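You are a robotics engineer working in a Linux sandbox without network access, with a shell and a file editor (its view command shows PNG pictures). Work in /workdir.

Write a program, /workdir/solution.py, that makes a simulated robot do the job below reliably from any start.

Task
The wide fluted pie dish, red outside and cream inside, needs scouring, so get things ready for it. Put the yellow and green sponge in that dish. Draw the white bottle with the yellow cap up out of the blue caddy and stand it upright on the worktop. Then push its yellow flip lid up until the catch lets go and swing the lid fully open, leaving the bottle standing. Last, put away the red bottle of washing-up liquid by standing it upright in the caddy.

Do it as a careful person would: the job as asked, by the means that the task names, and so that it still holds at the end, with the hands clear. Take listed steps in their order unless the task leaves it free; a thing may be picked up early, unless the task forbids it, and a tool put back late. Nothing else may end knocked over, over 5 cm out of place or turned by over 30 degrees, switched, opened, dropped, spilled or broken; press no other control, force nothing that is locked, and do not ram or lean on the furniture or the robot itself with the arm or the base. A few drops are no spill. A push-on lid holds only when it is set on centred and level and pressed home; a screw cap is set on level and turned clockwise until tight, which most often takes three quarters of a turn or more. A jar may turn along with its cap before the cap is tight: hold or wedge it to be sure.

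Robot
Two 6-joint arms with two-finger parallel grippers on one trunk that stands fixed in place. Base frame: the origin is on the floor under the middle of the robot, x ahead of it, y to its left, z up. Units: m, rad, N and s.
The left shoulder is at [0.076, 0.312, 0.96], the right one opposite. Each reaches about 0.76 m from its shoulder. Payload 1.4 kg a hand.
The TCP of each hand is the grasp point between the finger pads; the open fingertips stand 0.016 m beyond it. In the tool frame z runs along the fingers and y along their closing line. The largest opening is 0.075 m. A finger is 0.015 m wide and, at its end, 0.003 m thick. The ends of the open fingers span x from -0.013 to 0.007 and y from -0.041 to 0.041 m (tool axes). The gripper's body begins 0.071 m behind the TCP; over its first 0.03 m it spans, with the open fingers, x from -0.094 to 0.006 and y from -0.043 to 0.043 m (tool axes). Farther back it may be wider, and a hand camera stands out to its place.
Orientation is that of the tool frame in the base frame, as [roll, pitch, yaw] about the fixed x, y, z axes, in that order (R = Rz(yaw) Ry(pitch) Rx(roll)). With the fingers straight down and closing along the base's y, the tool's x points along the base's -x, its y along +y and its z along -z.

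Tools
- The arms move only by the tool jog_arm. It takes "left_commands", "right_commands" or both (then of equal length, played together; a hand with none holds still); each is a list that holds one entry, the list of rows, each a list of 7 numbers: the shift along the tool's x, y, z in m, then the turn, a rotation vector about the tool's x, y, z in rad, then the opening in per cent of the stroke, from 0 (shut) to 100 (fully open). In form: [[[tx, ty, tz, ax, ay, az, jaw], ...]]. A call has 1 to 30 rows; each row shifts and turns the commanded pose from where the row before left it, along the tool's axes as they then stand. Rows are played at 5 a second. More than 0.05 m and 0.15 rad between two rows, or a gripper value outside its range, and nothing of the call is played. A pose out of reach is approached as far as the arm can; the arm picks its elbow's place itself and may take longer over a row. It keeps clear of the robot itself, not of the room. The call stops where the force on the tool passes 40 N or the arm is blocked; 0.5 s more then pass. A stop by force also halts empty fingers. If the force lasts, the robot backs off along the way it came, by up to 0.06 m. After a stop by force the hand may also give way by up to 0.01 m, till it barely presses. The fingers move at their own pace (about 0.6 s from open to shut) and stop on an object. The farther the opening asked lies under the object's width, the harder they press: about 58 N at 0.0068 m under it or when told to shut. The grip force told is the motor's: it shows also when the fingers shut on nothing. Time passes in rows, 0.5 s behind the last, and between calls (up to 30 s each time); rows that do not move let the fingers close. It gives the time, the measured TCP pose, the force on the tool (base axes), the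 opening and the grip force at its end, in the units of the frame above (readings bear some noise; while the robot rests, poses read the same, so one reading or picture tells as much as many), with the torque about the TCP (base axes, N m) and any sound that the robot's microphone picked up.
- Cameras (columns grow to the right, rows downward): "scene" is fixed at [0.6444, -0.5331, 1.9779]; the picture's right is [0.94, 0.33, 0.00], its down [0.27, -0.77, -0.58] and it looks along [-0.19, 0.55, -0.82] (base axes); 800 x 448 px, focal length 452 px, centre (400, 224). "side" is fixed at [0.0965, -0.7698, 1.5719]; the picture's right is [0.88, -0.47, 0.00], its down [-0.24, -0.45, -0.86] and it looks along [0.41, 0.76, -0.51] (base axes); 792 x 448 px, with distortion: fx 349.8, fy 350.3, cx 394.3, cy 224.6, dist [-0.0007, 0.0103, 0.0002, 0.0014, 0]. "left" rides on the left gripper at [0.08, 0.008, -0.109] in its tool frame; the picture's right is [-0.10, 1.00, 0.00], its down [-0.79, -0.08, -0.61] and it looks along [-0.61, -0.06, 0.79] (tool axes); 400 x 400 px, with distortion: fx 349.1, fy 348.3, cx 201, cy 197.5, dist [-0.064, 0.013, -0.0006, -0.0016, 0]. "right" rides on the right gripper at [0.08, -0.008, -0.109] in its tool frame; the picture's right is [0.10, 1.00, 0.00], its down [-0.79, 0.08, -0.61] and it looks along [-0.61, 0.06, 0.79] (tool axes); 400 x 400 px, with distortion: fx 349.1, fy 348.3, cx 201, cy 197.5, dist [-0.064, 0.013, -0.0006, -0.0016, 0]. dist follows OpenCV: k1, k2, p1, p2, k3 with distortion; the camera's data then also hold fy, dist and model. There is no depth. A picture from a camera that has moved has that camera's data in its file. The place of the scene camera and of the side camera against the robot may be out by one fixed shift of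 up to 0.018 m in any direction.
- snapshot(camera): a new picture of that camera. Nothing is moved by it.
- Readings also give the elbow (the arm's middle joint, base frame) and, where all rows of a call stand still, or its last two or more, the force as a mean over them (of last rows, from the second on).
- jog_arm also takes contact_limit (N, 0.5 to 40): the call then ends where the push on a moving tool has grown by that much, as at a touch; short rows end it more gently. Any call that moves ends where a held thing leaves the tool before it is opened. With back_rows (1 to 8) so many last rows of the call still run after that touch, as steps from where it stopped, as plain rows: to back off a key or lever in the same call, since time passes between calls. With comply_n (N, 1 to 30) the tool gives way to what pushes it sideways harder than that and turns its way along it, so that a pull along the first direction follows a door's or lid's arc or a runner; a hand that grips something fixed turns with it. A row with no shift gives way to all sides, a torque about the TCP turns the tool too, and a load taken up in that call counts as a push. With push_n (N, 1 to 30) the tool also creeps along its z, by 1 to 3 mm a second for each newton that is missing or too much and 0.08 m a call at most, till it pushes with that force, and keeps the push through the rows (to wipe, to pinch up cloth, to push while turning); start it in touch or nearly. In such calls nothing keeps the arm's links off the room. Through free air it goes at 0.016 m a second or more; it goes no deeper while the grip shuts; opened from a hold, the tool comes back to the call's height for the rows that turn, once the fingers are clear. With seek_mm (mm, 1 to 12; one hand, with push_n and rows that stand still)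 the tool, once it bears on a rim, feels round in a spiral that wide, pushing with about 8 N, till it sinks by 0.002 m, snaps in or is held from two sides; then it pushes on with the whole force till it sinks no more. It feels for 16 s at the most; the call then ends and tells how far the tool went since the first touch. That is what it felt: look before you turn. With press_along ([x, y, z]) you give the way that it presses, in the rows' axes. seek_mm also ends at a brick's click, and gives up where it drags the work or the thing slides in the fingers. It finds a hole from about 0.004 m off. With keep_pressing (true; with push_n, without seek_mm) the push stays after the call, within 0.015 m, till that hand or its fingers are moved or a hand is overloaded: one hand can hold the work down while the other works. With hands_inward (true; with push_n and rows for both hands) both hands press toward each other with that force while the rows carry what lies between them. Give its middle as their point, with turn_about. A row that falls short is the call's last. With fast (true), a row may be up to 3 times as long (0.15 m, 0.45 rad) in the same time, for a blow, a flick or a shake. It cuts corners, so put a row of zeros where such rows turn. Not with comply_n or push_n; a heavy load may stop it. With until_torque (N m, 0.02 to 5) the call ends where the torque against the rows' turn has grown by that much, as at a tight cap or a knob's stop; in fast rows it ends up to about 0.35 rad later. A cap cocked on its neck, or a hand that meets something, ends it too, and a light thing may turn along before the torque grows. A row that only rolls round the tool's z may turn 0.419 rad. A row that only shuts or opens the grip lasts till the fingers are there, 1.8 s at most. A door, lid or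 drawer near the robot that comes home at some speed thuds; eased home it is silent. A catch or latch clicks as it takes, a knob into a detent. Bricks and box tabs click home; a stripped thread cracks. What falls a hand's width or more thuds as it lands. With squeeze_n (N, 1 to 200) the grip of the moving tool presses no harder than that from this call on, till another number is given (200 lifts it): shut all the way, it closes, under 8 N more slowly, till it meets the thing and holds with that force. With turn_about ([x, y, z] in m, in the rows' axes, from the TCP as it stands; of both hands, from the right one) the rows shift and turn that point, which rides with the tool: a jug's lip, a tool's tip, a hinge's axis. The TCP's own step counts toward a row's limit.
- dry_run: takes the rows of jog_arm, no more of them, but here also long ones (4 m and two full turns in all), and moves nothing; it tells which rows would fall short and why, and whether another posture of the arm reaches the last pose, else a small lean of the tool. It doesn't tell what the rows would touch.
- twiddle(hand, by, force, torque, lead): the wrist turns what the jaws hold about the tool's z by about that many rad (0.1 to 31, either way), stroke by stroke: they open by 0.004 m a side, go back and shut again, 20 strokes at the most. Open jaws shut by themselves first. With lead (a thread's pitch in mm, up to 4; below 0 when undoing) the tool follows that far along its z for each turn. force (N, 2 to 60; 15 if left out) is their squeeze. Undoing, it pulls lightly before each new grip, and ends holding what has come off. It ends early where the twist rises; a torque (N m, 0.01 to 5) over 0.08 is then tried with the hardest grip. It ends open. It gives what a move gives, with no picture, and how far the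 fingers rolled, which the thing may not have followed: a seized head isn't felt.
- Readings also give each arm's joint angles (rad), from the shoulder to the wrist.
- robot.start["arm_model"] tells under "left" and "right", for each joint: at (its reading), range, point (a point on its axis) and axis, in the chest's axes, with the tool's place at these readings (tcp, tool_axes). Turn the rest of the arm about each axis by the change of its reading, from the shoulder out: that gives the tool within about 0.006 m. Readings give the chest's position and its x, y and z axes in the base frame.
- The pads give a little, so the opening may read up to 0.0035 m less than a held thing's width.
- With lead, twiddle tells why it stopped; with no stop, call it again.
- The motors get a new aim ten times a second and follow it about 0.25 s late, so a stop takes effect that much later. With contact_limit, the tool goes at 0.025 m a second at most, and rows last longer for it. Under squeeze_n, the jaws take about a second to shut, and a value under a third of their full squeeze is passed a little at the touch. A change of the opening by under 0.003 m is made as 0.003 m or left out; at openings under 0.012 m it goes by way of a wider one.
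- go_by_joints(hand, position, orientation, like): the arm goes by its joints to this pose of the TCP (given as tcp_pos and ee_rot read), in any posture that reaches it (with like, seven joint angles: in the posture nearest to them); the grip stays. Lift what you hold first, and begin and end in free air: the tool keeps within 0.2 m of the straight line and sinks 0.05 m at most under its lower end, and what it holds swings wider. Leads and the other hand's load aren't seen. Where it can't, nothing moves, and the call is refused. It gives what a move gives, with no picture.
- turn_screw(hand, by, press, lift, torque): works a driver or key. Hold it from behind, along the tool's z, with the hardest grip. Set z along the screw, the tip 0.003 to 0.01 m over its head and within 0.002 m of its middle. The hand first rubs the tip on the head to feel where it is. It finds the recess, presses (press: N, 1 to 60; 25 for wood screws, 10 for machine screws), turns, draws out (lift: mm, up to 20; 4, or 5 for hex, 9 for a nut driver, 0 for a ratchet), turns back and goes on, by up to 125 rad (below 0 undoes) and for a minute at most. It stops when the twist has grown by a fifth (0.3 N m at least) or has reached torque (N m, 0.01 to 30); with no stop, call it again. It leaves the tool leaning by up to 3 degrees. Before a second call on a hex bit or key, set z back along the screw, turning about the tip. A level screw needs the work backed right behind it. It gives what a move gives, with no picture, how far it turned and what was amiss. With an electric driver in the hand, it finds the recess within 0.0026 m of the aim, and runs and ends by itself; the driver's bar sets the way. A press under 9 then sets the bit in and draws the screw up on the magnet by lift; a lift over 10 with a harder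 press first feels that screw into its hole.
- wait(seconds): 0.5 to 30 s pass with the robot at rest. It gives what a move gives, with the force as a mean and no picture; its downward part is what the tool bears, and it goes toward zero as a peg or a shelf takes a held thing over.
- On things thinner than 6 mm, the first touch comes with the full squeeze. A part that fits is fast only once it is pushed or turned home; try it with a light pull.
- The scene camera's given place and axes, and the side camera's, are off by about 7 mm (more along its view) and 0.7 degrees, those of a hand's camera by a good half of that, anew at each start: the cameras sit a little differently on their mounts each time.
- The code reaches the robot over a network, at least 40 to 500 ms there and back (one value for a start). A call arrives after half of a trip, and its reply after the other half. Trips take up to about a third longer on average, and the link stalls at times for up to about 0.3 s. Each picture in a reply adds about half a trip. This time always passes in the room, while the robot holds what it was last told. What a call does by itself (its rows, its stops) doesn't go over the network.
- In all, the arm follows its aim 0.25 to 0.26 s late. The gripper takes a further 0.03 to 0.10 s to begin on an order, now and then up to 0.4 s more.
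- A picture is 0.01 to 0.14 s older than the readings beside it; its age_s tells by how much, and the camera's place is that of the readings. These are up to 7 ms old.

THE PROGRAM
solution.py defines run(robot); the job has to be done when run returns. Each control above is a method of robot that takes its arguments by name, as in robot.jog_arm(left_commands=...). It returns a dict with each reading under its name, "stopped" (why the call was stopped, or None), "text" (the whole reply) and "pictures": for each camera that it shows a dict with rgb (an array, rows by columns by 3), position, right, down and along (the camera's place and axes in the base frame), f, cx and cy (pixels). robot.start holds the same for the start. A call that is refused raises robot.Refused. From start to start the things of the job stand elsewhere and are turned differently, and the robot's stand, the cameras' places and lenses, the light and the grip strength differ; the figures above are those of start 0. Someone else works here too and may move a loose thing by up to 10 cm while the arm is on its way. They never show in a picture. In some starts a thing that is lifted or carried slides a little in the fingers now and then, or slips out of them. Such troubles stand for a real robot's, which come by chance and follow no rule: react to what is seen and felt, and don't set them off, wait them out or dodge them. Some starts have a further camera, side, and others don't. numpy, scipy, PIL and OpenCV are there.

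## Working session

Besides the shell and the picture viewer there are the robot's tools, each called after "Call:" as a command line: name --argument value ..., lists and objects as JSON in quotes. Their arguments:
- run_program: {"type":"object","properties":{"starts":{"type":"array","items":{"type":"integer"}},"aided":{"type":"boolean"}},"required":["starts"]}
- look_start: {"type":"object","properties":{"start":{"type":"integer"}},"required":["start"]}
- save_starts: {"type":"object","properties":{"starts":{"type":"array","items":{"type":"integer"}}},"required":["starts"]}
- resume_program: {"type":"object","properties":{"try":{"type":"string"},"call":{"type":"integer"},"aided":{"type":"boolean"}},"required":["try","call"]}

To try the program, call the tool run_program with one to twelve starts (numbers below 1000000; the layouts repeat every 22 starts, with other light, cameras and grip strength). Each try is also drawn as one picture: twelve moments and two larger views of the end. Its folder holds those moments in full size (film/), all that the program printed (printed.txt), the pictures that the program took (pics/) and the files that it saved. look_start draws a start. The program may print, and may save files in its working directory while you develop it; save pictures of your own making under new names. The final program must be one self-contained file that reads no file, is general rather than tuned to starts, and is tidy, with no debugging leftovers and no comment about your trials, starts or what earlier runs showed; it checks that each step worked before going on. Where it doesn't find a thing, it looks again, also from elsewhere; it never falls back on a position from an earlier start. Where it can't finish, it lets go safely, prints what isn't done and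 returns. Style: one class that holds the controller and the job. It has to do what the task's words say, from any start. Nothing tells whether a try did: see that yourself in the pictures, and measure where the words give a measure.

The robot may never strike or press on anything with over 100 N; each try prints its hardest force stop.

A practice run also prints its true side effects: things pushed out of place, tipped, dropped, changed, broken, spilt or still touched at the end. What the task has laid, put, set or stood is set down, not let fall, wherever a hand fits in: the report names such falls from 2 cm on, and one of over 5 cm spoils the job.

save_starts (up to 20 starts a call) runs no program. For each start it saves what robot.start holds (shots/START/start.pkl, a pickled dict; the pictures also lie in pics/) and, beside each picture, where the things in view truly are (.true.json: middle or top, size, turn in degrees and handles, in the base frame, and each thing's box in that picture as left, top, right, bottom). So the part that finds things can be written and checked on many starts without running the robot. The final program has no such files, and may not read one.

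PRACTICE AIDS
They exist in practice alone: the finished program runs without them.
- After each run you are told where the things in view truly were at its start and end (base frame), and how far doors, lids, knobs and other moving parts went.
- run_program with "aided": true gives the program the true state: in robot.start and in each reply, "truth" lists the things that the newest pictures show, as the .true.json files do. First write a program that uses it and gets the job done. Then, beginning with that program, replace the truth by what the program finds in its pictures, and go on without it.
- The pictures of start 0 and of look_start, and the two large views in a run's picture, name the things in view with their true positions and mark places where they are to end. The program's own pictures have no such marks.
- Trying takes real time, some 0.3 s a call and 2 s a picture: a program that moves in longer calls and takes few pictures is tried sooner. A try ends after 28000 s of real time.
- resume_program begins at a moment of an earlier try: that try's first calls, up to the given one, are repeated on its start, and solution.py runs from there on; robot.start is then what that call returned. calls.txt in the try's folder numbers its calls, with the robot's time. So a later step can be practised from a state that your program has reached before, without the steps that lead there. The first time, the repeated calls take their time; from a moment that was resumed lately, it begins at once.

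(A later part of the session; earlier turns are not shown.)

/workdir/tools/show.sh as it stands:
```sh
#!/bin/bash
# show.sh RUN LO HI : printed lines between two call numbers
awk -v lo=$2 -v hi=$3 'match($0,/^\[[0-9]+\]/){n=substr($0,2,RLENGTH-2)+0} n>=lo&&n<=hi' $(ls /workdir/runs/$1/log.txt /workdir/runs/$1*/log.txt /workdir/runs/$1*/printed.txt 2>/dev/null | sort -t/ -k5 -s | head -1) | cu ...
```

Call:
run_program --starts '[46,56,60,61,62,63,64,65,66,67,68,69]' --aided true

```text
start 46: the program ran to its end; ended at 339 s after 147 calls; force stops 0; side effects: none; picture: runs/047_start46/film.png
truly, at the start (base frame, m): sponge middle [0.43, -0.088, 0.939]; pie dish middle [0.673, -0.19, 0.945], turned -123.0 degrees; cream cleaner middle [0.541, 0.098, 1.03], turned -90.0 degrees; main worktop top [0.74, -0.16, 0.923], turned -90.0 degrees; cream cleaner flip lid middle [0.541, 0.098, 1.137], turned to -0.0 degrees (shut 0.0, open 150.0); washing-up liquid middle [0.418, -0.248, 1.035], turned -22.0 degrees; carry caddy middle [0.6, 0.188, 1.028], turned -90.0 degrees; cutlery drawer middle [0.575, 0.399, 0.718], slid to 0.0 (shut 0.0, open 0.42); grey-blue bowl middle [0.55, -0.602, 0.965], turned -90.0 degrees
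truly, at the end (base frame, m): sponge middle [0.653, -0.173, 0.946]; pie dish middle [0.673, -0.19, 0.945], turned -123.0 degrees; cream cleaner middle [0.454, -0.109, 1.026], turned -61.0 degrees; main worktop top [0.74, -0.16, 0.923], turned -90.0 degrees; cream cleaner flip lid middle [0.488, -0.09, 1.137], turned to 150.0 degrees (shut 0.0, open 150.0); washing-up liquid middle [0.525, 0.117, 1.039], turned 49.0 degrees; carry caddy middle [0.6, 0.188, 1.028], turned -90.0 degrees
truly, parts that move: cream cleaner flip lid turns from 0 (shut) to 150 (open) degrees: -0 at the start, -0 to 150 on the way, 150 at the end; cutlery drawer slides from 0 (shut) to 420 (open) mm: 0 at the start, 0 to 0 on the way, 0 at the end; front lid clip turns from 0 (shut) to 90 (open) degrees: 0 at the start, 0 to 0 on the way, 0 at the end; right lid clip turns from 0 (shut) to 90 (open) degrees: 0 at the start, 0 to 0 on the way, 0 at the end; left lid clip turns from 0 (shut) to 90 (open) degrees: 0 at the start, 0 to 0 on the way, 0 at the end; back lid clip turns from 0 (shut) to 90 (open) degrees: 0 at the start, 0 to 0 on the way, 0 at the end
Next: put the sponge in the dish
Next: put the sponge in the dish
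Next: stand the white bottle on the worktop
Next: open the flip lid
Next: stand the red bottle in the caddy
The job is done.

start 56: the program ran to its end; ended at 272 s after 124 calls; force stops 0; side effects: none; picture: runs/047_start56/film.png
truly, at the start (base frame, m): sponge middle [0.441, -0.105, 0.939]; pie dish middle [0.652, -0.14, 0.945], turned -174.0 degrees; cream cleaner middle [0.505, 0.15, 1.03], turned -90.0 degrees; main worktop top [0.74, -0.16, 0.923], turned -90.0 degrees; cream cleaner flip lid middle [0.505, 0.15, 1.137], turned to -0.0 degrees (shut 0.0, open 150.0); washing-up liquid middle [0.454, -0.269, 1.035], turned 164.0 degrees; carry caddy middle [0.564, 0.24, 1.028], turned -90.0 degrees; grey-blue bowl middle [0.514, -0.55, 0.965], turned -90.0 degrees
truly, at the end (base frame, m): sponge middle [0.655, -0.128, 0.946]; pie dish middle [0.652, -0.14, 0.945], turned -174.0 degrees; cream cleaner middle [0.444, -0.069, 1.026], turned -61.0 degrees; main worktop top [0.74, -0.16, 0.923], turned -90.0 degrees; cream cleaner flip lid middle [0.478, -0.049, 1.137], turned to 150.0 degrees (shut 0.0, open 150.0); washing-up liquid middle [0.498, 0.258, 1.039], turned -130.0 degrees; carry caddy middle [0.564, 0.24, 1.028], turned -90.0 degrees; grey-blue bowl middle [0.514, -0.55, 0.965], turned -90.0 degrees
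truly, parts that move: cream cleaner flip lid turns from 0 (shut) to 150 (open) degrees: -0 at the start, -0 to 150 on the way, 150 at the end; cutlery drawer slides from 0 (shut) to 420 (open) mm: 0 at the start, 0 to 0 on the way, 0 at the end; front lid clip turns from 0 (shut) to 90 (open) degrees: 0 at the start, 0 to 0 on the way, 0 at the end; right lid clip turns from 0 (shut) to 90 (open) degrees: 0 at the start, 0 to 0 on the way, 0 at the end; left lid clip turns from 0 (shut) to 90 (open) degrees: 0 at the start, 0 to 0 on the way, 0 at the end; back lid clip turns from 0 (shut) to 90 (open) degrees: 0 at the start, 0 to 0 on the way, 0 at the end
Next: put the sponge in the dish
Next: stand the white bottle on the worktop
Next: open the flip lid
Next: stand the red bottle in the caddy
The job is done.

start 60: the program ran to its end; ended at 329 s after 151 calls; force stops 0; side effects: none; picture: runs/047_start60/film.png
truly, at the start (base frame, m): sponge middle [0.441, -0.124, 0.939]; pie dish middle [0.665, -0.251, 0.945], turned 7.0 degrees; cream cleaner middle [0.508, 0.05, 1.03], turned -90.0 degrees; main worktop top [0.74, -0.26, 0.923], turned -90.0 degrees; cream cleaner flip lid middle [0.508, 0.05, 1.137], turned to -0.0 degrees (shut 0.0, open 150.0); washing-up liquid middle [0.48, -0.261, 1.035], turned -78.0 degrees; carry caddy middle [0.567, 0.14, 1.028], turned -90.0 degrees; cutlery drawer middle [0.575, 0.299, 0.718], slid to 0.0 (shut 0.0, open 0.42); grey-blue bowl middle [0.517, -0.65, 0.965], turned -90.0 degrees; left crockery cupboard door middle [0.409, -0.276, 0.462], turned to 0.0 degrees (shut 0.0, open 100.0)
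truly, at the end (base frame, m): sponge middle [0.67, -0.251, 0.946]; pie dish middle [0.665, -0.251, 0.945], turned 7.0 degrees; cream cleaner middle [0.439, -0.263, 1.026], turned -61.0 degrees; main worktop top [0.74, -0.26, 0.923], turned -90.0 degrees; cream cleaner flip lid middle [0.474, -0.244, 1.137], turned to 150.0 degrees (shut 0.0, open 150.0); washing-up liquid middle [0.504, 0.145, 1.039], turned 32.0 degrees; carry caddy middle [0.567, 0.14, 1.028], turned -90.0 degrees
truly, parts that move: cream cleaner flip lid turns from 0 (shut) to 150 (open) degrees: -0 at the start, -0 to 150 on the way, 150 at the end; cutlery drawer slides from 0 (shut) to 420 (open) mm: 0 at the start, 0 to 0 on the way, 0 at the end; left crockery cupboard door turns from 0 (shut) to 100 (open) degrees: 0 at the start, 0 to 0 on the way, 0 at the end; front lid clip turns from 0 (shut) to 90 (open) degrees: 0 at the start, 0 to 0 on the way, 0 at the end; right lid clip turns from 0 (shut) to 90 (open) degrees: 0 at the start, 0 to 0 on the way, 0 at the end; left lid clip turns from 0 (shut) to 90 (open) degrees: 0 at the start, 0 to 0 on the way, 0 at the end; back lid clip turns from 0 (shut) to 90 (open) degrees: 0 at the start, 0 to 0 on the way, 0 at the end
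Next: put the sponge in the dish
Next: stand the white bottle on the worktop
Next: stand the white bottle on the worktop
Next: open the flip lid
Next: stand the red bottle in the caddy
The job is done.

start 61: the program ran to its end; ended at 243 s after 123 calls; force stops 0; side effects: none; picture: runs/047_start61/film.png
truly, at the start (base frame, m): sponge middle [0.443, -0.072, 0.939]; pie dish middle [0.672, -0.285, 0.945], turned -82.0 degrees; cream cleaner middle [0.493, 0.1, 1.03], turned -90.0 degrees; main worktop top [0.74, -0.21, 0.923], turned -90.0 degrees; cream cleaner flip lid middle [0.493, 0.1, 1.137], turned to -0.0 degrees (shut 0.0, open 150.0); washing-up liquid middle [0.449, -0.294, 1.035], turned -122.0 degrees; carry caddy middle [0.552, 0.19, 1.028], turned -90.0 degrees; cutlery drawer middle [0.575, 0.349, 0.718], slid to 0.0 (shut 0.0, open 0.42); grey-blue bowl middle [0.502, -0.6, 0.965], turned -90.0 degrees; left crockery cupboard door middle [0.409, -0.226, 0.462], turned to 0.0 degrees (shut 0.0, open 100.0)
truly, at the end (base frame, m): sponge middle [0.665, -0.278, 0.946]; pie dish middle [0.672, -0.285, 0.945], turned -82.0 degrees; cream cleaner middle [0.447, -0.097, 1.026], turned -52.0 degrees; main worktop top [0.74, -0.21, 0.923], turned -90.0 degrees; cream cleaner flip lid middle [0.478, -0.072, 1.137], turned to 150.0 degrees (shut 0.0, open 150.0); washing-up liquid middle [0.476, 0.131, 1.039], turned -101.0 degrees; carry caddy middle [0.552, 0.19, 1.028], turned -90.0 degrees; grey-blue bowl middle [0.502, -0.6, 0.965], turned -90.0 degrees
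truly, parts that move: cream cleaner flip lid turns from 0 (shut) to 150 (open) degrees: -0 at the start, -0 to 150 on the way, 150 at the end; cutlery drawer slides from 0 (shut) to 420 (open) mm: 0 at the start, 0 to 0 on the way, 0 at the end; left crockery cupboard door turns from 0 (shut) to 100 (open) degrees: 0 at the start, 0 to 0 on the way, 0 at the end; front lid clip turns from 0 (shut) to 90 (open) degrees: 0 at the start, 0 to 0 on the way, 0 at the end; right lid clip turns from 0 (shut) to 90 (open) degrees: 0 at the start, 0 to 0 on the way, 0 at the end; kitchen scale tare button slides from 0 (shut) to 2 (open) mm: -0 at the start, -0 to -0 on the way, -0 at the end; left lid clip turns from 0 (shut) to 90 (open) degrees: 0 at the start, 0 to 0 on the way, 0 at the end; back lid clip turns from 0 (shut) to 90 (open) degrees: 0 at the start, 0 to 0 on the way, 0 at the end
Next: put the sponge in the dish
Next: stand the white bottle on the worktop
Next: open the flip lid
Next: stand the red bottle in the caddy
The job is done.

start 62: the program ran to its end; ended at 349 s after 143 calls; force stops 0; side effects: none; picture: runs/047_start62/film.png
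truly, at the start (base frame, m): sponge middle [0.421, -0.024, 0.939]; pie dish middle [0.682, -0.205, 0.945], turned 90.0 degrees; cream cleaner middle [0.541, 0.204, 1.03], turned -90.0 degrees; main worktop top [0.74, -0.06, 0.923], turned -90.0 degrees; cream cleaner flip lid middle [0.541, 0.204, 1.137], turned to -0.0 degrees (shut 0.0, open 150.0); washing-up liquid middle [0.416, -0.158, 1.035], turned -121.0 degrees; carry caddy middle [0.6, 0.294, 1.028], turned -90.0 degrees; grey-blue bowl middle [0.55, -0.496, 0.965], turned -90.0 degrees; cutlery drawer middle [0.575, 0.499, 0.718], slid to 0.0 (shut 0.0, open 0.42)
truly, at the end (base frame, m): sponge middle [0.672, -0.208, 0.946]; pie dish middle [0.682, -0.205, 0.945], turned 90.0 degrees; cream cleaner middle [0.431, -0.108, 1.026], turned -81.0 degrees; main worktop top [0.74, -0.06, 0.923], turned -90.0 degrees; cream cleaner flip lid middle [0.47, -0.102, 1.137], turned to 150.0 degrees (shut 0.0, open 150.0); washing-up liquid middle [0.544, 0.296, 1.039], turned -76.0 degrees; carry caddy middle [0.6, 0.294, 1.028], turned -90.0 degrees; grey-blue bowl middle [0.55, -0.496, 0.965], turned -90.0 degrees
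truly, parts that move: cream cleaner flip lid turns from 0 (shut) to 150 (open) degrees: -0 at the start, -0 to 150 on the way, 150 at the end; cutlery drawer slides from 0 (shut) to 420 (open) mm: 0 at the start, 0 to 0 on the way, 0 at the end; front lid clip turns from 0 (shut) to 90 (open) degrees: 0 at the start, 0 to 0 on the way, 0 at the end; right lid clip turns from 0 (shut) to 90 (open) degrees: 0 at the start, 0 to 0 on the way, 0 at the end; left lid clip turns from 0 (shut) to 90 (open) degrees: 0 at the start, 0 to 0 on the way, 0 at the end; back lid clip turns from 0 (shut) to 90 (open) degrees: 0 at the start, 0 to 0 on the way, 0 at the end
Next: put the sponge in the dish
Next: put the sponge in the dish
Next: stand the white bottle on the worktop
Next: open the flip lid
Next: stand the red bottle in the caddy
The job is done.

start 63: the program ran to its end; ended at 390 s after 173 calls; force stops 0; side effects: none; picture: runs/047_start63/film.png
truly, at the start (base frame, m): sponge middle [0.453, -0.027, 0.939]; pie dish middle [0.644, -0.247, 0.945], turned 0.0 degrees; cream cleaner middle [0.478, 0.15, 1.03], turned -90.0 degrees; main worktop top [0.74, -0.16, 0.923], turned -90.0 degrees; cream cleaner flip lid middle [0.478, 0.15, 1.137], turned to -0.0 degrees (shut 0.0, open 150.0); washing-up liquid middle [0.467, -0.177, 1.035], turned -92.0 degrees; carry caddy middle [0.537, 0.24, 1.028], turned -90.0 degrees; grey-blue bowl middle [0.487, -0.55, 0.965], turned -90.0 degrees; kitchen scale tare button middle [0.626, -0.595, 0.942], slid to -0.0 (shut 0.0, open 0.002)
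truly, at the end (base frame, m): sponge middle [0.634, -0.247, 0.946]; pie dish middle [0.644, -0.247, 0.945], turned 0.0 degrees; cream cleaner middle [0.445, -0.097, 1.026], turned -52.0 degrees; main worktop top [0.74, -0.16, 0.923], turned -90.0 degrees; cream cleaner flip lid middle [0.476, -0.073, 1.137], turned to 150.0 degrees (shut 0.0, open 150.0); washing-up liquid middle [0.478, 0.251, 1.039], turned -35.0 degrees; carry caddy middle [0.537, 0.24, 1.028], turned -90.0 degrees; grey-blue bowl middle [0.487, -0.55, 0.965], turned -90.0 degrees
truly, parts that move: cream cleaner flip lid turns from 0 (shut) to 150 (open) degrees: -0 at the start, -0 to 150 on the way, 150 at the end; kitchen scale tare button slides from 0 (shut) to 2 (open) mm: -0 at the start, -0 to -0 on the way, -0 at the end; cutlery drawer slides from 0 (shut) to 420 (open) mm: 0 at the start, 0 to 0 on the way, 0 at the end; oven function knob turns from 0 (shut) to 315 (open) degrees: 135 at the start, 135 to 135 on the way, 135 at the end; front lid clip turns from 0 (shut) to 90 (open) degrees: 0 at the start, 0 to 0 on the way, 0 at the end; left lid clip turns from 0 (shut) to 90 (open) degrees: 0 at the start, 0 to 0 on the way, 0 at the end; right lid clip turns from 0 (shut) to 90 (open) degrees: 0 at the start, 0 to 0 on the way, 0 at the end
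[9] look_for sponge
Next: put the sponge in the dish
  !!stopped 20 stopped (right hand): the held thing left the tool; the commanded pose is now the measured one
Trouble: the right arm stopped: stopped (right hand): the held thing left the tool; the commanded pose is now the measured one
Next: put the sponge in the dish
Next: put the sponge in the dish
Next: stand the white bottle on the worktop
Next: open the flip lid
Next: stand the red bottle in the caddy
The job is done.

start 64: the program ran to its end; ended at 141 s after 51 calls; force stops 0; side effects: none; picture: runs/047_start64/film.png
truly, at the start (base frame, m): sponge middle [0.427, 0.017, 0.939]; pie dish middle [0.709, -0.003, 0.945], turned 84.0 degrees; cream cleaner middle [0.475, 0.25, 1.03], turned -90.0 degrees; main worktop top [0.74, -0.06, 0.923], turned -90.0 degrees; cream cleaner flip lid middle [0.475, 0.25, 1.137], turned to -0.0 degrees (shut 0.0, open 150.0); washing-up liquid middle [0.43, -0.205, 1.035], turned -150.0 degrees; carry caddy middle [0.534, 0.34, 1.028], turned -90.0 degrees; grey-blue bowl middle [0.484, -0.45, 0.965], turned -90.0 degrees; kitchen scale middle [0.709, -0.44, 0.932], turned -90.0 degrees
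truly, at the end (base frame, m): sponge middle [0.706, -0.002, 0.946]; pie dish middle [0.709, -0.003, 0.945], turned 84.0 degrees; cream cleaner middle [0.475, 0.25, 1.03], turned -90.0 degrees; main worktop top [0.74, -0.06, 0.923], turned -90.0 degrees; cream cleaner flip lid middle [0.475, 0.25, 1.137], turned to -0.0 degrees (shut 0.0, open 150.0); washing-up liquid middle [0.43, -0.205, 1.035], turned -150.0 degrees; carry caddy middle [0.534, 0.34, 1.028], turned -90.0 degrees; front lid clip middle [0.875, 0.01, 0.929], turned to 0.0 degrees (shut 0.0, open 90.0); clip box lid middle [0.96, 0.01, 0.927], turned -90.0 degrees; right lid clip middle [0.96, -0.101, 0.929], turned to 0.0 degrees (shut 0.0, open 90.0); left lid clip middle [0.96, 0.121, 0.929], turned to 0.0 degrees (shut 0.0, open 90.0); clear clip box middle [0.794, 0.3, 0.969], turned -90.0 degrees; grey-blue bowl middle [0.484, -0.45, 0.965], turned -90.0 degrees; back lid clip middle [1.045, 0.01, 0.929], turned to 0.0 degrees (shut 0.0, open 90.0); white stuffing bowl middle [0.929, -0.26, 0.971], turned -90.0 degrees; kitchen scale middle [0.709, -0.44, 0.932], turned -90.0 degrees
truly, parts that move: cream cleaner flip lid turns from 0 (shut) to 150 (open) degrees: -0 at the start, -0 to -0 on the way, -0 at the end; cutlery drawer slides from 0 (shut) to 420 (open) mm: 0 at the start, 0 to 0 on the way, 0 at the end; front lid clip turns from 0 (shut) to 90 (open) degrees: 0 at the start, 0 to 0 on the way, 0 at the end; left lid clip turns from 0 (shut) to 90 (open) degrees: 0 at the start, 0 to 0 on the way, 0 at the end; right lid clip turns from 0 (shut) to 90 (open) degrees: 0 at the start, 0 to 0 on the way, 0 at the end; back lid clip turns from 0 (shut) to 90 (open) degrees: 0 at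 the start, 0 to 0 on the way, 0 at the end
[9] look_for sponge
Next: put the sponge in the dish
Trouble: a pose is out of reach of the left arm
Trouble: a pose is out of reach of the left arm
Trouble: a pose is out of reach of the left arm
Trouble: a pose is out of reach of the left arm
Trouble: a pose is out of reach of the left arm
Trouble: a pose is out of reach of the left arm
Not done: put the sponge in the dish; stand the white bottle on the worktop; open the flip lid; stand the red bottle in the caddy

start 65: the program ran to its end; ended at 961 s after 164 calls; force stops 0; side effects: none; picture: runs/047_start65/film.png
truly, at the start (base frame, m): sponge middle [0.41, -0.056, 0.939]; pie dish middle [0.653, -0.323, 0.945], turned 85.0 degrees; cream cleaner middle [0.541, 0.094, 1.03], turned -90.0 degrees; cream cleaner flip lid middle [0.541, 0.094, 1.137], turned to -0.0 degrees (shut 0.0, open 150.0); washing-up liquid middle [0.46, -0.254, 1.035], turned 61.0 degrees; carry caddy middle [0.6, 0.184, 1.028], turned -90.0 degrees; cutlery drawer middle [0.575, 0.299, 0.718], slid to 0.0 (shut 0.0, open 0.42); grey-blue bowl middle [0.55, -0.606, 0.965], turned -90.0 degrees; left crockery cupboard door middle [0.409, -0.276, 0.462], turned to 0.0 degrees (shut 0.0, open 100.0)
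truly, at the end (base frame, m): sponge middle [0.636, -0.324, 0.946]; pie dish middle [0.653, -0.323, 0.945], turned 85.0 degrees; cream cleaner middle [0.431, -0.076, 1.026], turned -66.0 degrees; cream cleaner flip lid middle [0.467, -0.06, 1.137], turned to 150.0 degrees (shut 0.0, open 150.0); washing-up liquid middle [0.46, -0.254, 1.035], turned 61.0 degrees; carry caddy middle [0.6, 0.184, 1.028], turned -90.0 degrees
truly, parts that move: cream cleaner flip lid turns from 0 (shut) to 150 (open) degrees: -0 at the start, -0 to 150 on the way, 150 at the end; cutlery drawer slides from 0 (shut) to 420 (open) mm: 0 at the start, 0 to 0 on the way, 0 at the end; left crockery cupboard door turns from 0 (shut) to 100 (open) degrees: 0 at the start, 0 to 0 on the way, 0 at the end; front lid clip turns from 0 (shut) to 90 (open) degrees: 0 at the start, 0 to 0 on the way, 0 at the end; right lid clip turns from 0 (shut) to 90 (open) degrees: 0 at the start, 0 to 0 on the way, 0 at the end; left lid clip turns from 0 (shut) to 90 (open) degrees: 0 at the start, 0 to 0 on the way, 0 at the end; back lid clip turns from 0 (shut) to 90 (open) degrees: 0 at the start, 0 to 0 on the way, 0 at the end
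[9] look_for sponge
Next: put the sponge in the dish
Next: stand the white bottle on the worktop
Next: open the flip lid
[92] look_for sponge
Trouble: the sponge is nowhere to be seen
[117] look_for sponge
Trouble: the sponge is nowhere to be seen
[141] look_for sponge
Trouble: the sponge is nowhere to be seen
Not done: put the sponge in the dish; stand the red bottle in the caddy

start 66: the program ran to its end; ended at 242 s after 121 calls; force stops 0; side effects: none; picture: runs/047_start66/film.png
truly, at the start (base frame, m): sponge middle [0.463, -0.034, 0.939]; pie dish middle [0.662, -0.099, 0.945], turned -92.0 degrees; cream cleaner middle [0.502, 0.15, 1.03], turned -90.0 degrees; main worktop top [0.74, -0.16, 0.923], turned -90.0 degrees; cream cleaner flip lid middle [0.502, 0.15, 1.137], turned to -0.0 degrees (shut 0.0, open 150.0); washing-up liquid middle [0.459, -0.249, 1.035], turned -48.0 degrees; carry caddy middle [0.561, 0.24, 1.028], turned -90.0 degrees; grey-blue bowl middle [0.511, -0.55, 0.965], turned -90.0 degrees; kitchen scale tare button middle [0.65, -0.595, 0.942], slid to -0.0 (shut 0.0, open 0.002)
truly, at the end (base frame, m): sponge middle [0.658, -0.114, 0.946]; pie dish middle [0.662, -0.099, 0.945], turned -92.0 degrees; cream cleaner middle [0.435, -0.064, 1.026], turned -53.0 degrees; main worktop top [0.74, -0.16, 0.923], turned -90.0 degrees; cream cleaner flip lid middle [0.467, -0.04, 1.137], turned to 150.0 degrees (shut 0.0, open 150.0); washing-up liquid middle [0.497, 0.251, 1.039], turned -28.0 degrees; carry caddy middle [0.561, 0.24, 1.028], turned -90.0 degrees; grey-blue bowl middle [0.511, -0.55, 0.965], turned -90.0 degrees
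truly, parts that move: cream cleaner flip lid turns from 0 (shut) to 150 (open) degrees: -0 at the start, -0 to 150 on the way, 150 at the end; kitchen scale tare button slides from 0 (shut) to 2 (open) mm: -0 at the start, -0 to -0 on the way, -0 at the end; cutlery drawer slides from 0 (shut) to 420 (open) mm: 0 at the start, 0 to 0 on the way, 0 at the end; oven function knob turns from 0 (shut) to 315 (open) degrees: 135 at the start, 135 to 135 on the way, 135 at the end; front lid clip turns from 0 (shut) to 90 (open) degrees: 0 at the start, 0 to 0 on the way, 0 at the end; right lid clip turns from 0 (shut) to 90 (open) degrees: 0 at the start, 0 to 0 on the way, 0 at the end; left lid clip turns from 0 (shut) to 90 (open) degrees: 0 at the start, 0 to 0 on the way, 0 at the end; back lid clip turns from 0 (shut) to 90 (open) degrees: 0 at the start, 0 to 0 on the way, 0 at the end
Next: put the sponge in the dish
Next: stand the white bottle on the worktop
Next: open the flip lid
Next: stand the red bottle in the caddy
The job is done.

start 67: the program ran to its end; ended at 247 s after 118 calls; force stops 0; side effects: none; picture: runs/047_start67/film.png
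truly, at the start (base frame, m): sponge middle [0.412, -0.03, 0.939]; pie dish middle [0.653, -0.165, 0.945], turned -88.0 degrees; cream cleaner middle [0.541, 0.198, 1.03], turned -90.0 degrees; main worktop top [0.74, -0.06, 0.923], turned -90.0 degrees; cream cleaner flip lid middle [0.541, 0.198, 1.137], turned to -0.0 degrees (shut 0.0, open 150.0); washing-up liquid middle [0.421, -0.188, 1.035], turned -99.0 degrees; carry caddy middle [0.6, 0.288, 1.028], turned -90.0 degrees; grey-blue bowl middle [0.55, -0.502, 0.965], turned -90.0 degrees; cutlery drawer middle [0.575, 0.499, 0.718], slid to 0.0 (shut 0.0, open 0.42)
truly, at the end (base frame, m): sponge middle [0.649, -0.178, 0.946]; pie dish middle [0.653, -0.165, 0.945], turned -88.0 degrees; cream cleaner middle [0.451, 0.02, 1.026], turned -65.0 degrees; main worktop top [0.74, -0.06, 0.923], turned -90.0 degrees; cream cleaner flip lid middle [0.487, 0.036, 1.137], turned to 150.0 degrees (shut 0.0, open 150.0); washing-up liquid middle [0.544, 0.278, 1.039], turned -78.0 degrees; carry caddy middle [0.6, 0.288, 1.028], turned -90.0 degrees; grey-blue bowl middle [0.55, -0.502, 0.965], turned -90.0 degrees
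truly, parts that move: cream cleaner flip lid turns from 0 (shut) to 150 (open) degrees: -0 at the start, -0 to 150 on the way, 150 at the end; cutlery drawer slides from 0 (shut) to 420 (open) mm: 0 at the start, 0 to 0 on the way, 0 at the end; front lid clip turns from 0 (shut) to 90 (open) degrees: 0 at the start, 0 to 0 on the way, 0 at the end; right lid clip turns from 0 (shut) to 90 (open) degrees: 0 at the start, 0 to 0 on the way, 0 at the end; left lid clip turns from 0 (shut) to 90 (open) degrees: 0 at the start, 0 to 0 on the way, 0 at the end; back lid clip turns from 0 (shut) to 90 (open) degrees: 0 at the start, 0 to 0 on the way, 0 at the end
Next: put the sponge in the dish
Next: stand the white bottle on the worktop
Next: open the flip lid
Next: stand the red bottle in the caddy
The job is done.

start 68: the program ran to its end; ended at 385 s after 177 calls; force stops 0; side effects: none; picture: runs/047_start68/film.png
truly, at the start (base frame, m): sponge middle [0.43, -0.088, 0.939]; pie dish middle [0.673, -0.19, 0.945], turned -123.0 degrees; cream cleaner middle [0.541, 0.098, 1.03], turned -90.0 degrees; main worktop top [0.74, -0.16, 0.923], turned -90.0 degrees; cream cleaner flip lid middle [0.541, 0.098, 1.137], turned to -0.0 degrees (shut 0.0, open 150.0); washing-up liquid middle [0.418, -0.248, 1.035], turned -22.0 degrees; carry caddy middle [0.6, 0.188, 1.028], turned -90.0 degrees; cutlery drawer middle [0.575, 0.399, 0.718], slid to 0.0 (shut 0.0, open 0.42); grey-blue bowl middle [0.55, -0.602, 0.965], turned -90.0 degrees
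truly, at the end (base frame, m): sponge middle [0.661, -0.179, 0.946]; pie dish middle [0.673, -0.19, 0.945], turned -123.0 degrees; cream cleaner middle [0.426, -0.08, 1.026], turned -66.0 degrees; main worktop top [0.74, -0.16, 0.923], turned -90.0 degrees; cream cleaner flip lid middle [0.462, -0.064, 1.137], turned to 150.0 degrees (shut 0.0, open 150.0); washing-up liquid middle [0.534, 0.102, 1.039], turned -4.0 degrees; carry caddy middle [0.6, 0.188, 1.028], turned -90.0 degrees
truly, parts that move: cream cleaner flip lid turns from 0 (shut) to 150 (open) degrees: -0 at the start, -0 to 150 on the way, 150 at the end; cutlery drawer slides from 0 (shut) to 420 (open) mm: 0 at the start, 0 to 0 on the way, 0 at the end; front lid clip turns from 0 (shut) to 90 (open) degrees: 0 at the start, 0 to 0 on the way, 0 at the end; right lid clip turns from 0 (shut) to 90 (open) degrees: 0 at the start, 0 to 0 on the way, 0 at the end; left lid clip turns from 0 (shut) to 90 (open) degrees: 0 at the start, 0 to 0 on the way, 0 at the end; back lid clip turns from 0 (shut) to 90 (open) degrees: 0 at the start, 0 to 0 on the way, 0 at the end
Next: put the sponge in the dish
Next: put the sponge in the dish
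Next: stand the white bottle on the worktop
Next: stand the white bottle on the worktop
Next: open the flip lid
Next: stand the red bottle in the caddy
The job is done.

start 69: the program ran to its end; ended at 313 s after 148 calls; force stops 0; side effects: none; picture: runs/047_start69/film.png
truly, at the start (base frame, m): sponge middle [0.437, -0.038, 0.939]; pie dish middle [0.704, -0.153, 0.945], turned -156.0 degrees; cream cleaner middle [0.541, 0.226, 1.03], turned -90.0 degrees; main worktop top [0.74, -0.06, 0.923], turned -90.0 degrees; cream cleaner flip lid middle [0.541, 0.226, 1.137], turned to -0.0 degrees (shut 0.0, open 150.0); washing-up liquid middle [0.405, -0.201, 1.035], turned 142.0 degrees; carry caddy middle [0.6, 0.316, 1.028], turned -90.0 degrees; grey-blue bowl middle [0.55, -0.474, 0.965], turned -90.0 degrees; cutlery drawer middle [0.575, 0.499, 0.718], slid to 0.0 (shut 0.0, open 0.42)
truly, at the end (base frame, m): sponge middle [0.71, -0.147, 0.946]; pie dish middle [0.704, -0.153, 0.945], turned -156.0 degrees; cream cleaner middle [0.425, -0.091, 1.026], turned -84.0 degrees; main worktop top [0.74, -0.06, 0.923], turned -90.0 degrees; cream cleaner flip lid middle [0.465, -0.086, 1.137], turned to 150.0 degrees (shut 0.0, open 150.0); washing-up liquid middle [0.533, 0.327, 1.039], turned -173.0 degrees; carry caddy middle [0.6, 0.316, 1.028], turned -90.0 degrees; grey-blue bowl middle [0.55, -0.474, 0.965], turned -90.0 degrees
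truly, parts that move: cream cleaner flip lid turns from 0 (shut) to 150 (open) degrees: -0 at the start, -0 to 150 on the way, 150 at the end; cutlery drawer slides from 0 (shut) to 420 (open) mm: 0 at the start, 0 to 0 on the way, 0 at the end; front lid clip turns from 0 (shut) to 90 (open) degrees: 0 at the start, 0 to 0 on the way, 0 at the end; left lid clip turns from 0 (shut) to 90 (open) degrees: 0 at the start, 0 to 0 on the way, 0 at the end; right lid clip turns from 0 (shut) to 90 (open) degrees: 0 at the start, 0 to 0 on the way, 0 at the end; back lid clip turns from 0 (shut) to 90 (open) degrees: 0 at the start, 0 to 0 on the way, 0 at the end
Next: put the sponge in the dish
Next: put the sponge in the dish
Next: stand the white bottle on the worktop
Next: open the flip lid
Next: stand the red bottle in the caddy
The job is done.
```

```bash
cd /workdir; cp -r src src_v47; tools/show.sh 047_start64 14 51 230 | grep -v TRUE | head -50
```

```text
[14] survey 0 unsure [] w(0.496,0.238,0.927,-90)(21,-12) r(0.448,-0.222,0.923,-151)(18,-17) c(0.552,0.335,0.923,-89)(18,-5) d(0.732,-0.009,0.923,-90)(23,-6) s(0.441,0.006,0.923,-46)(14,-11)
[15] sight L sponge (0.428,0.011,0.921,-47) reach 0.06 lean [-2.3  2.5] sup 0.61  offset (-13,5,-2) vs true (1,-6,-2) 2
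[16] 93.3 L pick_up>close_in>line p=(406,36,981) hp=-51,58 e=(-1,-0,-1) 0.3d aim=(3,-2,-2) w=0.0 gap=74.9
[17] sight L sponge (0.428,0.013,0.923,-47) reach 0.025 lean [-2.8  2.7] sup 0.73  offset (-13,7,-0) vs true (1,-4,-0) 2
[18] 95.7 L pick_up>close_in>line p=(422,19,946) hp=-52,58 e=(0,-1,2) 0.4d aim=(-2,-2,-7) w=0.0 gap=74.9
[19] 98.6 L jaws (0, 10) gap=47.9 force=5.5 e=(1,-2,1)
[20] 100.8 L pick_up>line p=(422,20,968) hp=-52,58 e=(-0,1,-2) 0.4d aim=(-1,-1,5) w=0.0 gap=43.2
[21] 102.3 L pick_up>line p=(422,19,991) hp=-52,58 e=(-0,0,1) 0.2d aim=(-1,-0,3) w=0.0 gap=43.2
[22] survey 0 unsure ['sponge'] w(0.496,0.238,0.927,-90)(21,-12) r(0.448,-0.222,0.923,-151)(18,-17) c(0.552,0.335,0.923,-89)(18,-5) d(0.732,-0.009,0.923,-90)(23,-6) s(0.441,0.006,0.923,-47)(15,-11)
  replan (('sponge', 'left', 'dish'),) [ 1.886  0.901  0.     0.001 -0.005 -0.013  0.518  0.054 -0.36 ] margin 8 cost 3.03
[23] 108.0 L set_down>travel>swing p=(637,29,1035) hp=-24,29 e=(-1,2,-2) 0.3d aim=(3,0,-3) w=0.0 gap=43.2
[24] survey 0 unsure ['sponge'] w(0.496,0.238,0.927,-90)(21,-12) r(0.448,-0.222,0.923,-151)(18,-17) c(0.552,0.335,0.923,-89)(18,-5) d(0.732,-0.009,0.923,-90)(23,-6) s(0.668,0.016,0.931,-21)(26,-7)
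[25] 110.3 L set_down>line p=(656,22,1014) hp=-24,29 e=(0,0,0) 0.2d aim=(3,0,-3) w=0.0 gap=43.2
[26] 112.2 L set_down>line p=(681,11,981) hp=-25,28 e=(1,-1,2) 0.4d aim=(0,1,-7) w=0.0 gap=43.2
[27] 114.3 L set_down>lower>line p=(693,8,966) hp=-24,26 e=(5,-1,14) 1.9d aim=(-2,2,-17) w=0.0 gap=43.2
[28] 115.9 L set_down>lower>line p=(691,9,971) hp=-24,27 e=(2,-0,5) 0.9d aim=(-1,2,-10) w=0.0 gap=43.2
[29] 117.4 L jaws (0.075,) gap=74.9 force=0.1 e=(2,-0,4)
[29] 117.4 L set_down>let_go>leave_sponge>line p=(691,9,971) hp=-24,28 e=(-0,0,0) 0.0d aim=(-1,2,-10) w=0.0 gap=74.9
Trouble: a pose is out of reach of the left arm
[31] 119.5 R jaws (0.075,) gap=74.9 force=0.1 e=(-0,-0,-0)
[32] 120.5 R recover>let_go>park>travel>swing p=(282,-301,1178) hp=-0,31 e=(2,-1,-1) 0.6d aim=(-0,0,2) w=0.0 gap=74.9
[34] 122.7 L jaws (0.075,) gap=74.9 force=0.0 e=(-0,-1,-0)
[34] 122.7 L recover>let_go>leave_sponge>line p=(690,8,970) hp=-24,28 e=(0,0,0) 0.0d aim=(0,0,0) w=0.0 gap=74.9
Trouble: a pose is out of reach of the left arm
[36] 124.8 R jaws (0.075,) gap=74.9 force=0.0 e=(-0,-0,0)
[37] 125.9 R recover>let_go>park>travel>swing p=(278,-300,1180) hp=0,30 e=(-2,0,-0) 0.2d aim=(-2,1,-3) w=0.0 gap=74.9
[39] 128.0 L jaws (0.075,) gap=74.9 force=0.0 e=(-0,-1,0)
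[39] 128.0 L recover>let_go>leave_sponge>line p=(690,8,970) hp=-24,28 e=(0,-0,-0) 0.0d aim=(0,1,-0) w=0.0 gap=74.9
Trouble: a pose is out of reach of the left arm
[41] 130.1 R jaws (0.075,) gap=74.9 force=0.0 e=(1,0,-1)
[43] 132.2 L jaws (0.075,) gap=74.9 force=0.2 e=(-0,-0,-0)
[43] 132.2 L recover>let_go>leave_sponge>line p=(690,8,970) hp=-24,28 e=(-0,0,-0) 0.0d aim=(0,0,0) w=0.0 gap=74.9
Trouble: a pose is out of reach of the left arm
[45] 134.3 R jaws (0.075,) gap=74.9 force=0.1 e=(0,-0,-0)
[47] 136.4 L jaws (0.075,) gap=74.9 force=0.0 e=(-0,-0,-0)
[47] 136.4 L recover>let_go>leave_sponge>line p=(690,7,970) hp=-24,28 e=(0,0,0) 0.0d aim=(0,0,0) w=0.0 gap=74.9
Trouble: a pose is out of reach of the left arm
[49] 138.5 R jaws (0.075,) gap=74.9 force=0.1 e=(-0,0,-0)
[51] 140.6 L jaws (0.075,) gap=74.9 force=0.1 e=(-0,-0,0)
[51] 140.6 L recover>let_go>leave_sponge>line p=(690,7,970) hp=-24,28 e=(0,-0,0) 0.0d aim=(0,0,0) w=0.0 gap=74.9
Trouble: a pose is out of reach of the left arm
Not done: put the sponge in the dish; stand the white bottle on the worktop; open the flip lid; stand the red bottle in the caddy
```

```bash
cd /workdir && grep -E "survey|look_for|found|sight . sponge" runs/047_start65/log.txt | grep -v ">" | cut -c1-250 | head -30; ls runs/047_start65/pics | grep scene.png | tr '\n' ' '
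```

```text
[5] survey 0 unsure ['sponge'] w(0.550,0.089,0.923,-90)(9,-5) r(0.464,-0.258,0.923,-120)(4,-4) c(0.605,0.184,0.923,-90)(5,0) d(0.664,-0.323,0.923,-90)(11,0)
[9] survey 0 unsure ['sponge'] w(0.550,0.089,0.923,-90)(9,-5) r(0.464,-0.258,0.923,-122)(4,-4) c(0.605,0.184,0.923,-90)(5,0) d(0.664,-0.323,0.923,-90)(11,0)
[9] look_for sponge
[12] found (0.419,-0.058,0.915,-89) 0 true (0.410,-0.056,0.923,93)
[14] survey 0 unsure [] w(0.550,0.089,0.927,-90)(9,-5) r(0.464,-0.258,0.923,-122)(4,-4) c(0.605,0.184,0.923,-90)(5,0) d(0.664,-0.323,0.923,-90)(11,0) s(0.419,-0.058,0.923,-89)(9,-2)
[15] sight R sponge (0.409,-0.058,0.913,-89) reach 0.06 lean [-1.7  2.1] sup 0.58  offset (-11,-0,-10) vs true (-1,-2,-10) -2
[17] sight R sponge (0.409,-0.055,0.915,-89) reach 0.025 lean [-1.7  2.6] sup 0.67  offset (-10,3,-8) vs true (-1,1,-8) -2
[22] survey 0 unsure ['sponge'] w(0.550,0.089,0.927,-90)(9,-5) r(0.464,-0.258,0.923,-122)(4,-4) c(0.605,0.184,0.923,-90)(5,0) d(0.664,-0.323,0.923,-90)(11,0) s(0.421,-0.058,0.923,-89)(12,-2)
[25] survey 0 unsure ['sponge'] w(0.550,0.089,0.927,-90)(9,-5) r(0.464,-0.258,0.923,-122)(4,-4) c(0.605,0.184,0.923,-90)(5,0) d(0.664,-0.323,0.923,-90)(11,0) s(0.632,-0.328,0.931,-170)(23,3)
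[33] sight R sponge (0.649,-0.320,0.917,-166) reach 0.012 lean [1.1 2.2] sup 0.68  offset (-7,4,-14) vs true (13,4,-13) -1
[35] survey 12 unsure [] w(0.550,0.089,0.927,-90)(9,-5) r(0.464,-0.258,0.923,-122)(4,-4) c(0.605,0.184,0.923,-90)(5,0) d(0.664,-0.323,0.923,-90)(11,0) s(0.645,-0.326,0.931,-166)(9,-2)
[37] survey 0 unsure [] w(0.550,0.089,0.927,-90)(9,-5) r(0.464,-0.258,0.923,-122)(4,-4) c(0.605,0.184,0.923,-90)(5,0) d(0.664,-0.323,0.923,-90)(11,0) s(0.645,-0.326,0.931,-166)(9,-2)
[46] survey 0 unsure ['white bottle'] w(0.550,0.089,0.927,-89)(12,-5) r(0.464,-0.258,0.923,-122)(4,-4) c(0.605,0.184,0.923,-90)(5,0) d(0.664,-0.323,0.923,-90)(11,0) s(0.645,-0.326,0.931,-166)(9,-2)
[51] survey 0 unsure ['white bottle'] w(0.439,-0.080,0.923,-65)(7,-5) r(0.464,-0.258,0.923,-122)(4,-4) c(0.605,0.184,0.923,-90)(5,0) d(0.664,-0.323,0.923,-90)(11,0) s(0.645,-0.326,0.931,-166)(9,-2)
[62] survey 10 unsure [] w(0.434,-0.081,0.923,-66)(5,-5) r(0.464,-0.258,0.923,-122)(4,-4) c(0.605,0.184,0.923,-90)(5,0) d(0.664,-0.323,0.923,-90)(11,0) s(0.645,-0.326,0.931,-166)(9,-2)
[64] survey 0 unsure [] w(0.434,-0.081,0.923,-66)(5,-5) r(0.464,-0.258,0.923,-122)(4,-4) c(0.605,0.184,0.923,-90)(5,0) d(0.664,-0.323,0.923,-90)(11,0) s(0.645,-0.326,0.931,-166)(9,-2)
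[92] survey 1 unsure ['sponge'] w(0.435,-0.080,0.923,-65)(4,-4) r(0.464,-0.258,0.923,-122)(4,-4) c(0.605,0.184,0.923,-90)(5,0) d(0.664,-0.323,0.923,-90)(11,0) s(0.645,-0.326,0.931,-166)(9,-2)
[92] look_for sponge
[117] survey 0 unsure ['sponge'] w(0.435,-0.080,0.923,-65)(4,-4) r(0.464,-0.258,0.923,-122)(4,-4) c(0.605,0.184,0.923,-90)(5,0) d(0.664,-0.323,0.923,-90)(11,0) s(0.645,-0.326,0.931,-166)(9,-2)
[117] look_for sponge
[141] survey 0 unsure ['sponge'] w(0.435,-0.080,0.923,-65)(4,-4) r(0.464,-0.258,0.923,-122)(4,-4) c(0.605,0.184,0.923,-90)(5,0) d(0.664,-0.323,0.923,-90)(11,0) s(0.645,-0.326,0.931,-166)(9,-2)
[141] look_for sponge
000_scene.png 007_scene.png 013_scene.png 021_scene.png 031_scene.png 035_scene.png 047_scene.png 050_scene.png 060_scene.png 066_scene.png 079_scene.png 081_scene.png 114_scene.png 145_scene.png 175_scene.png 
```

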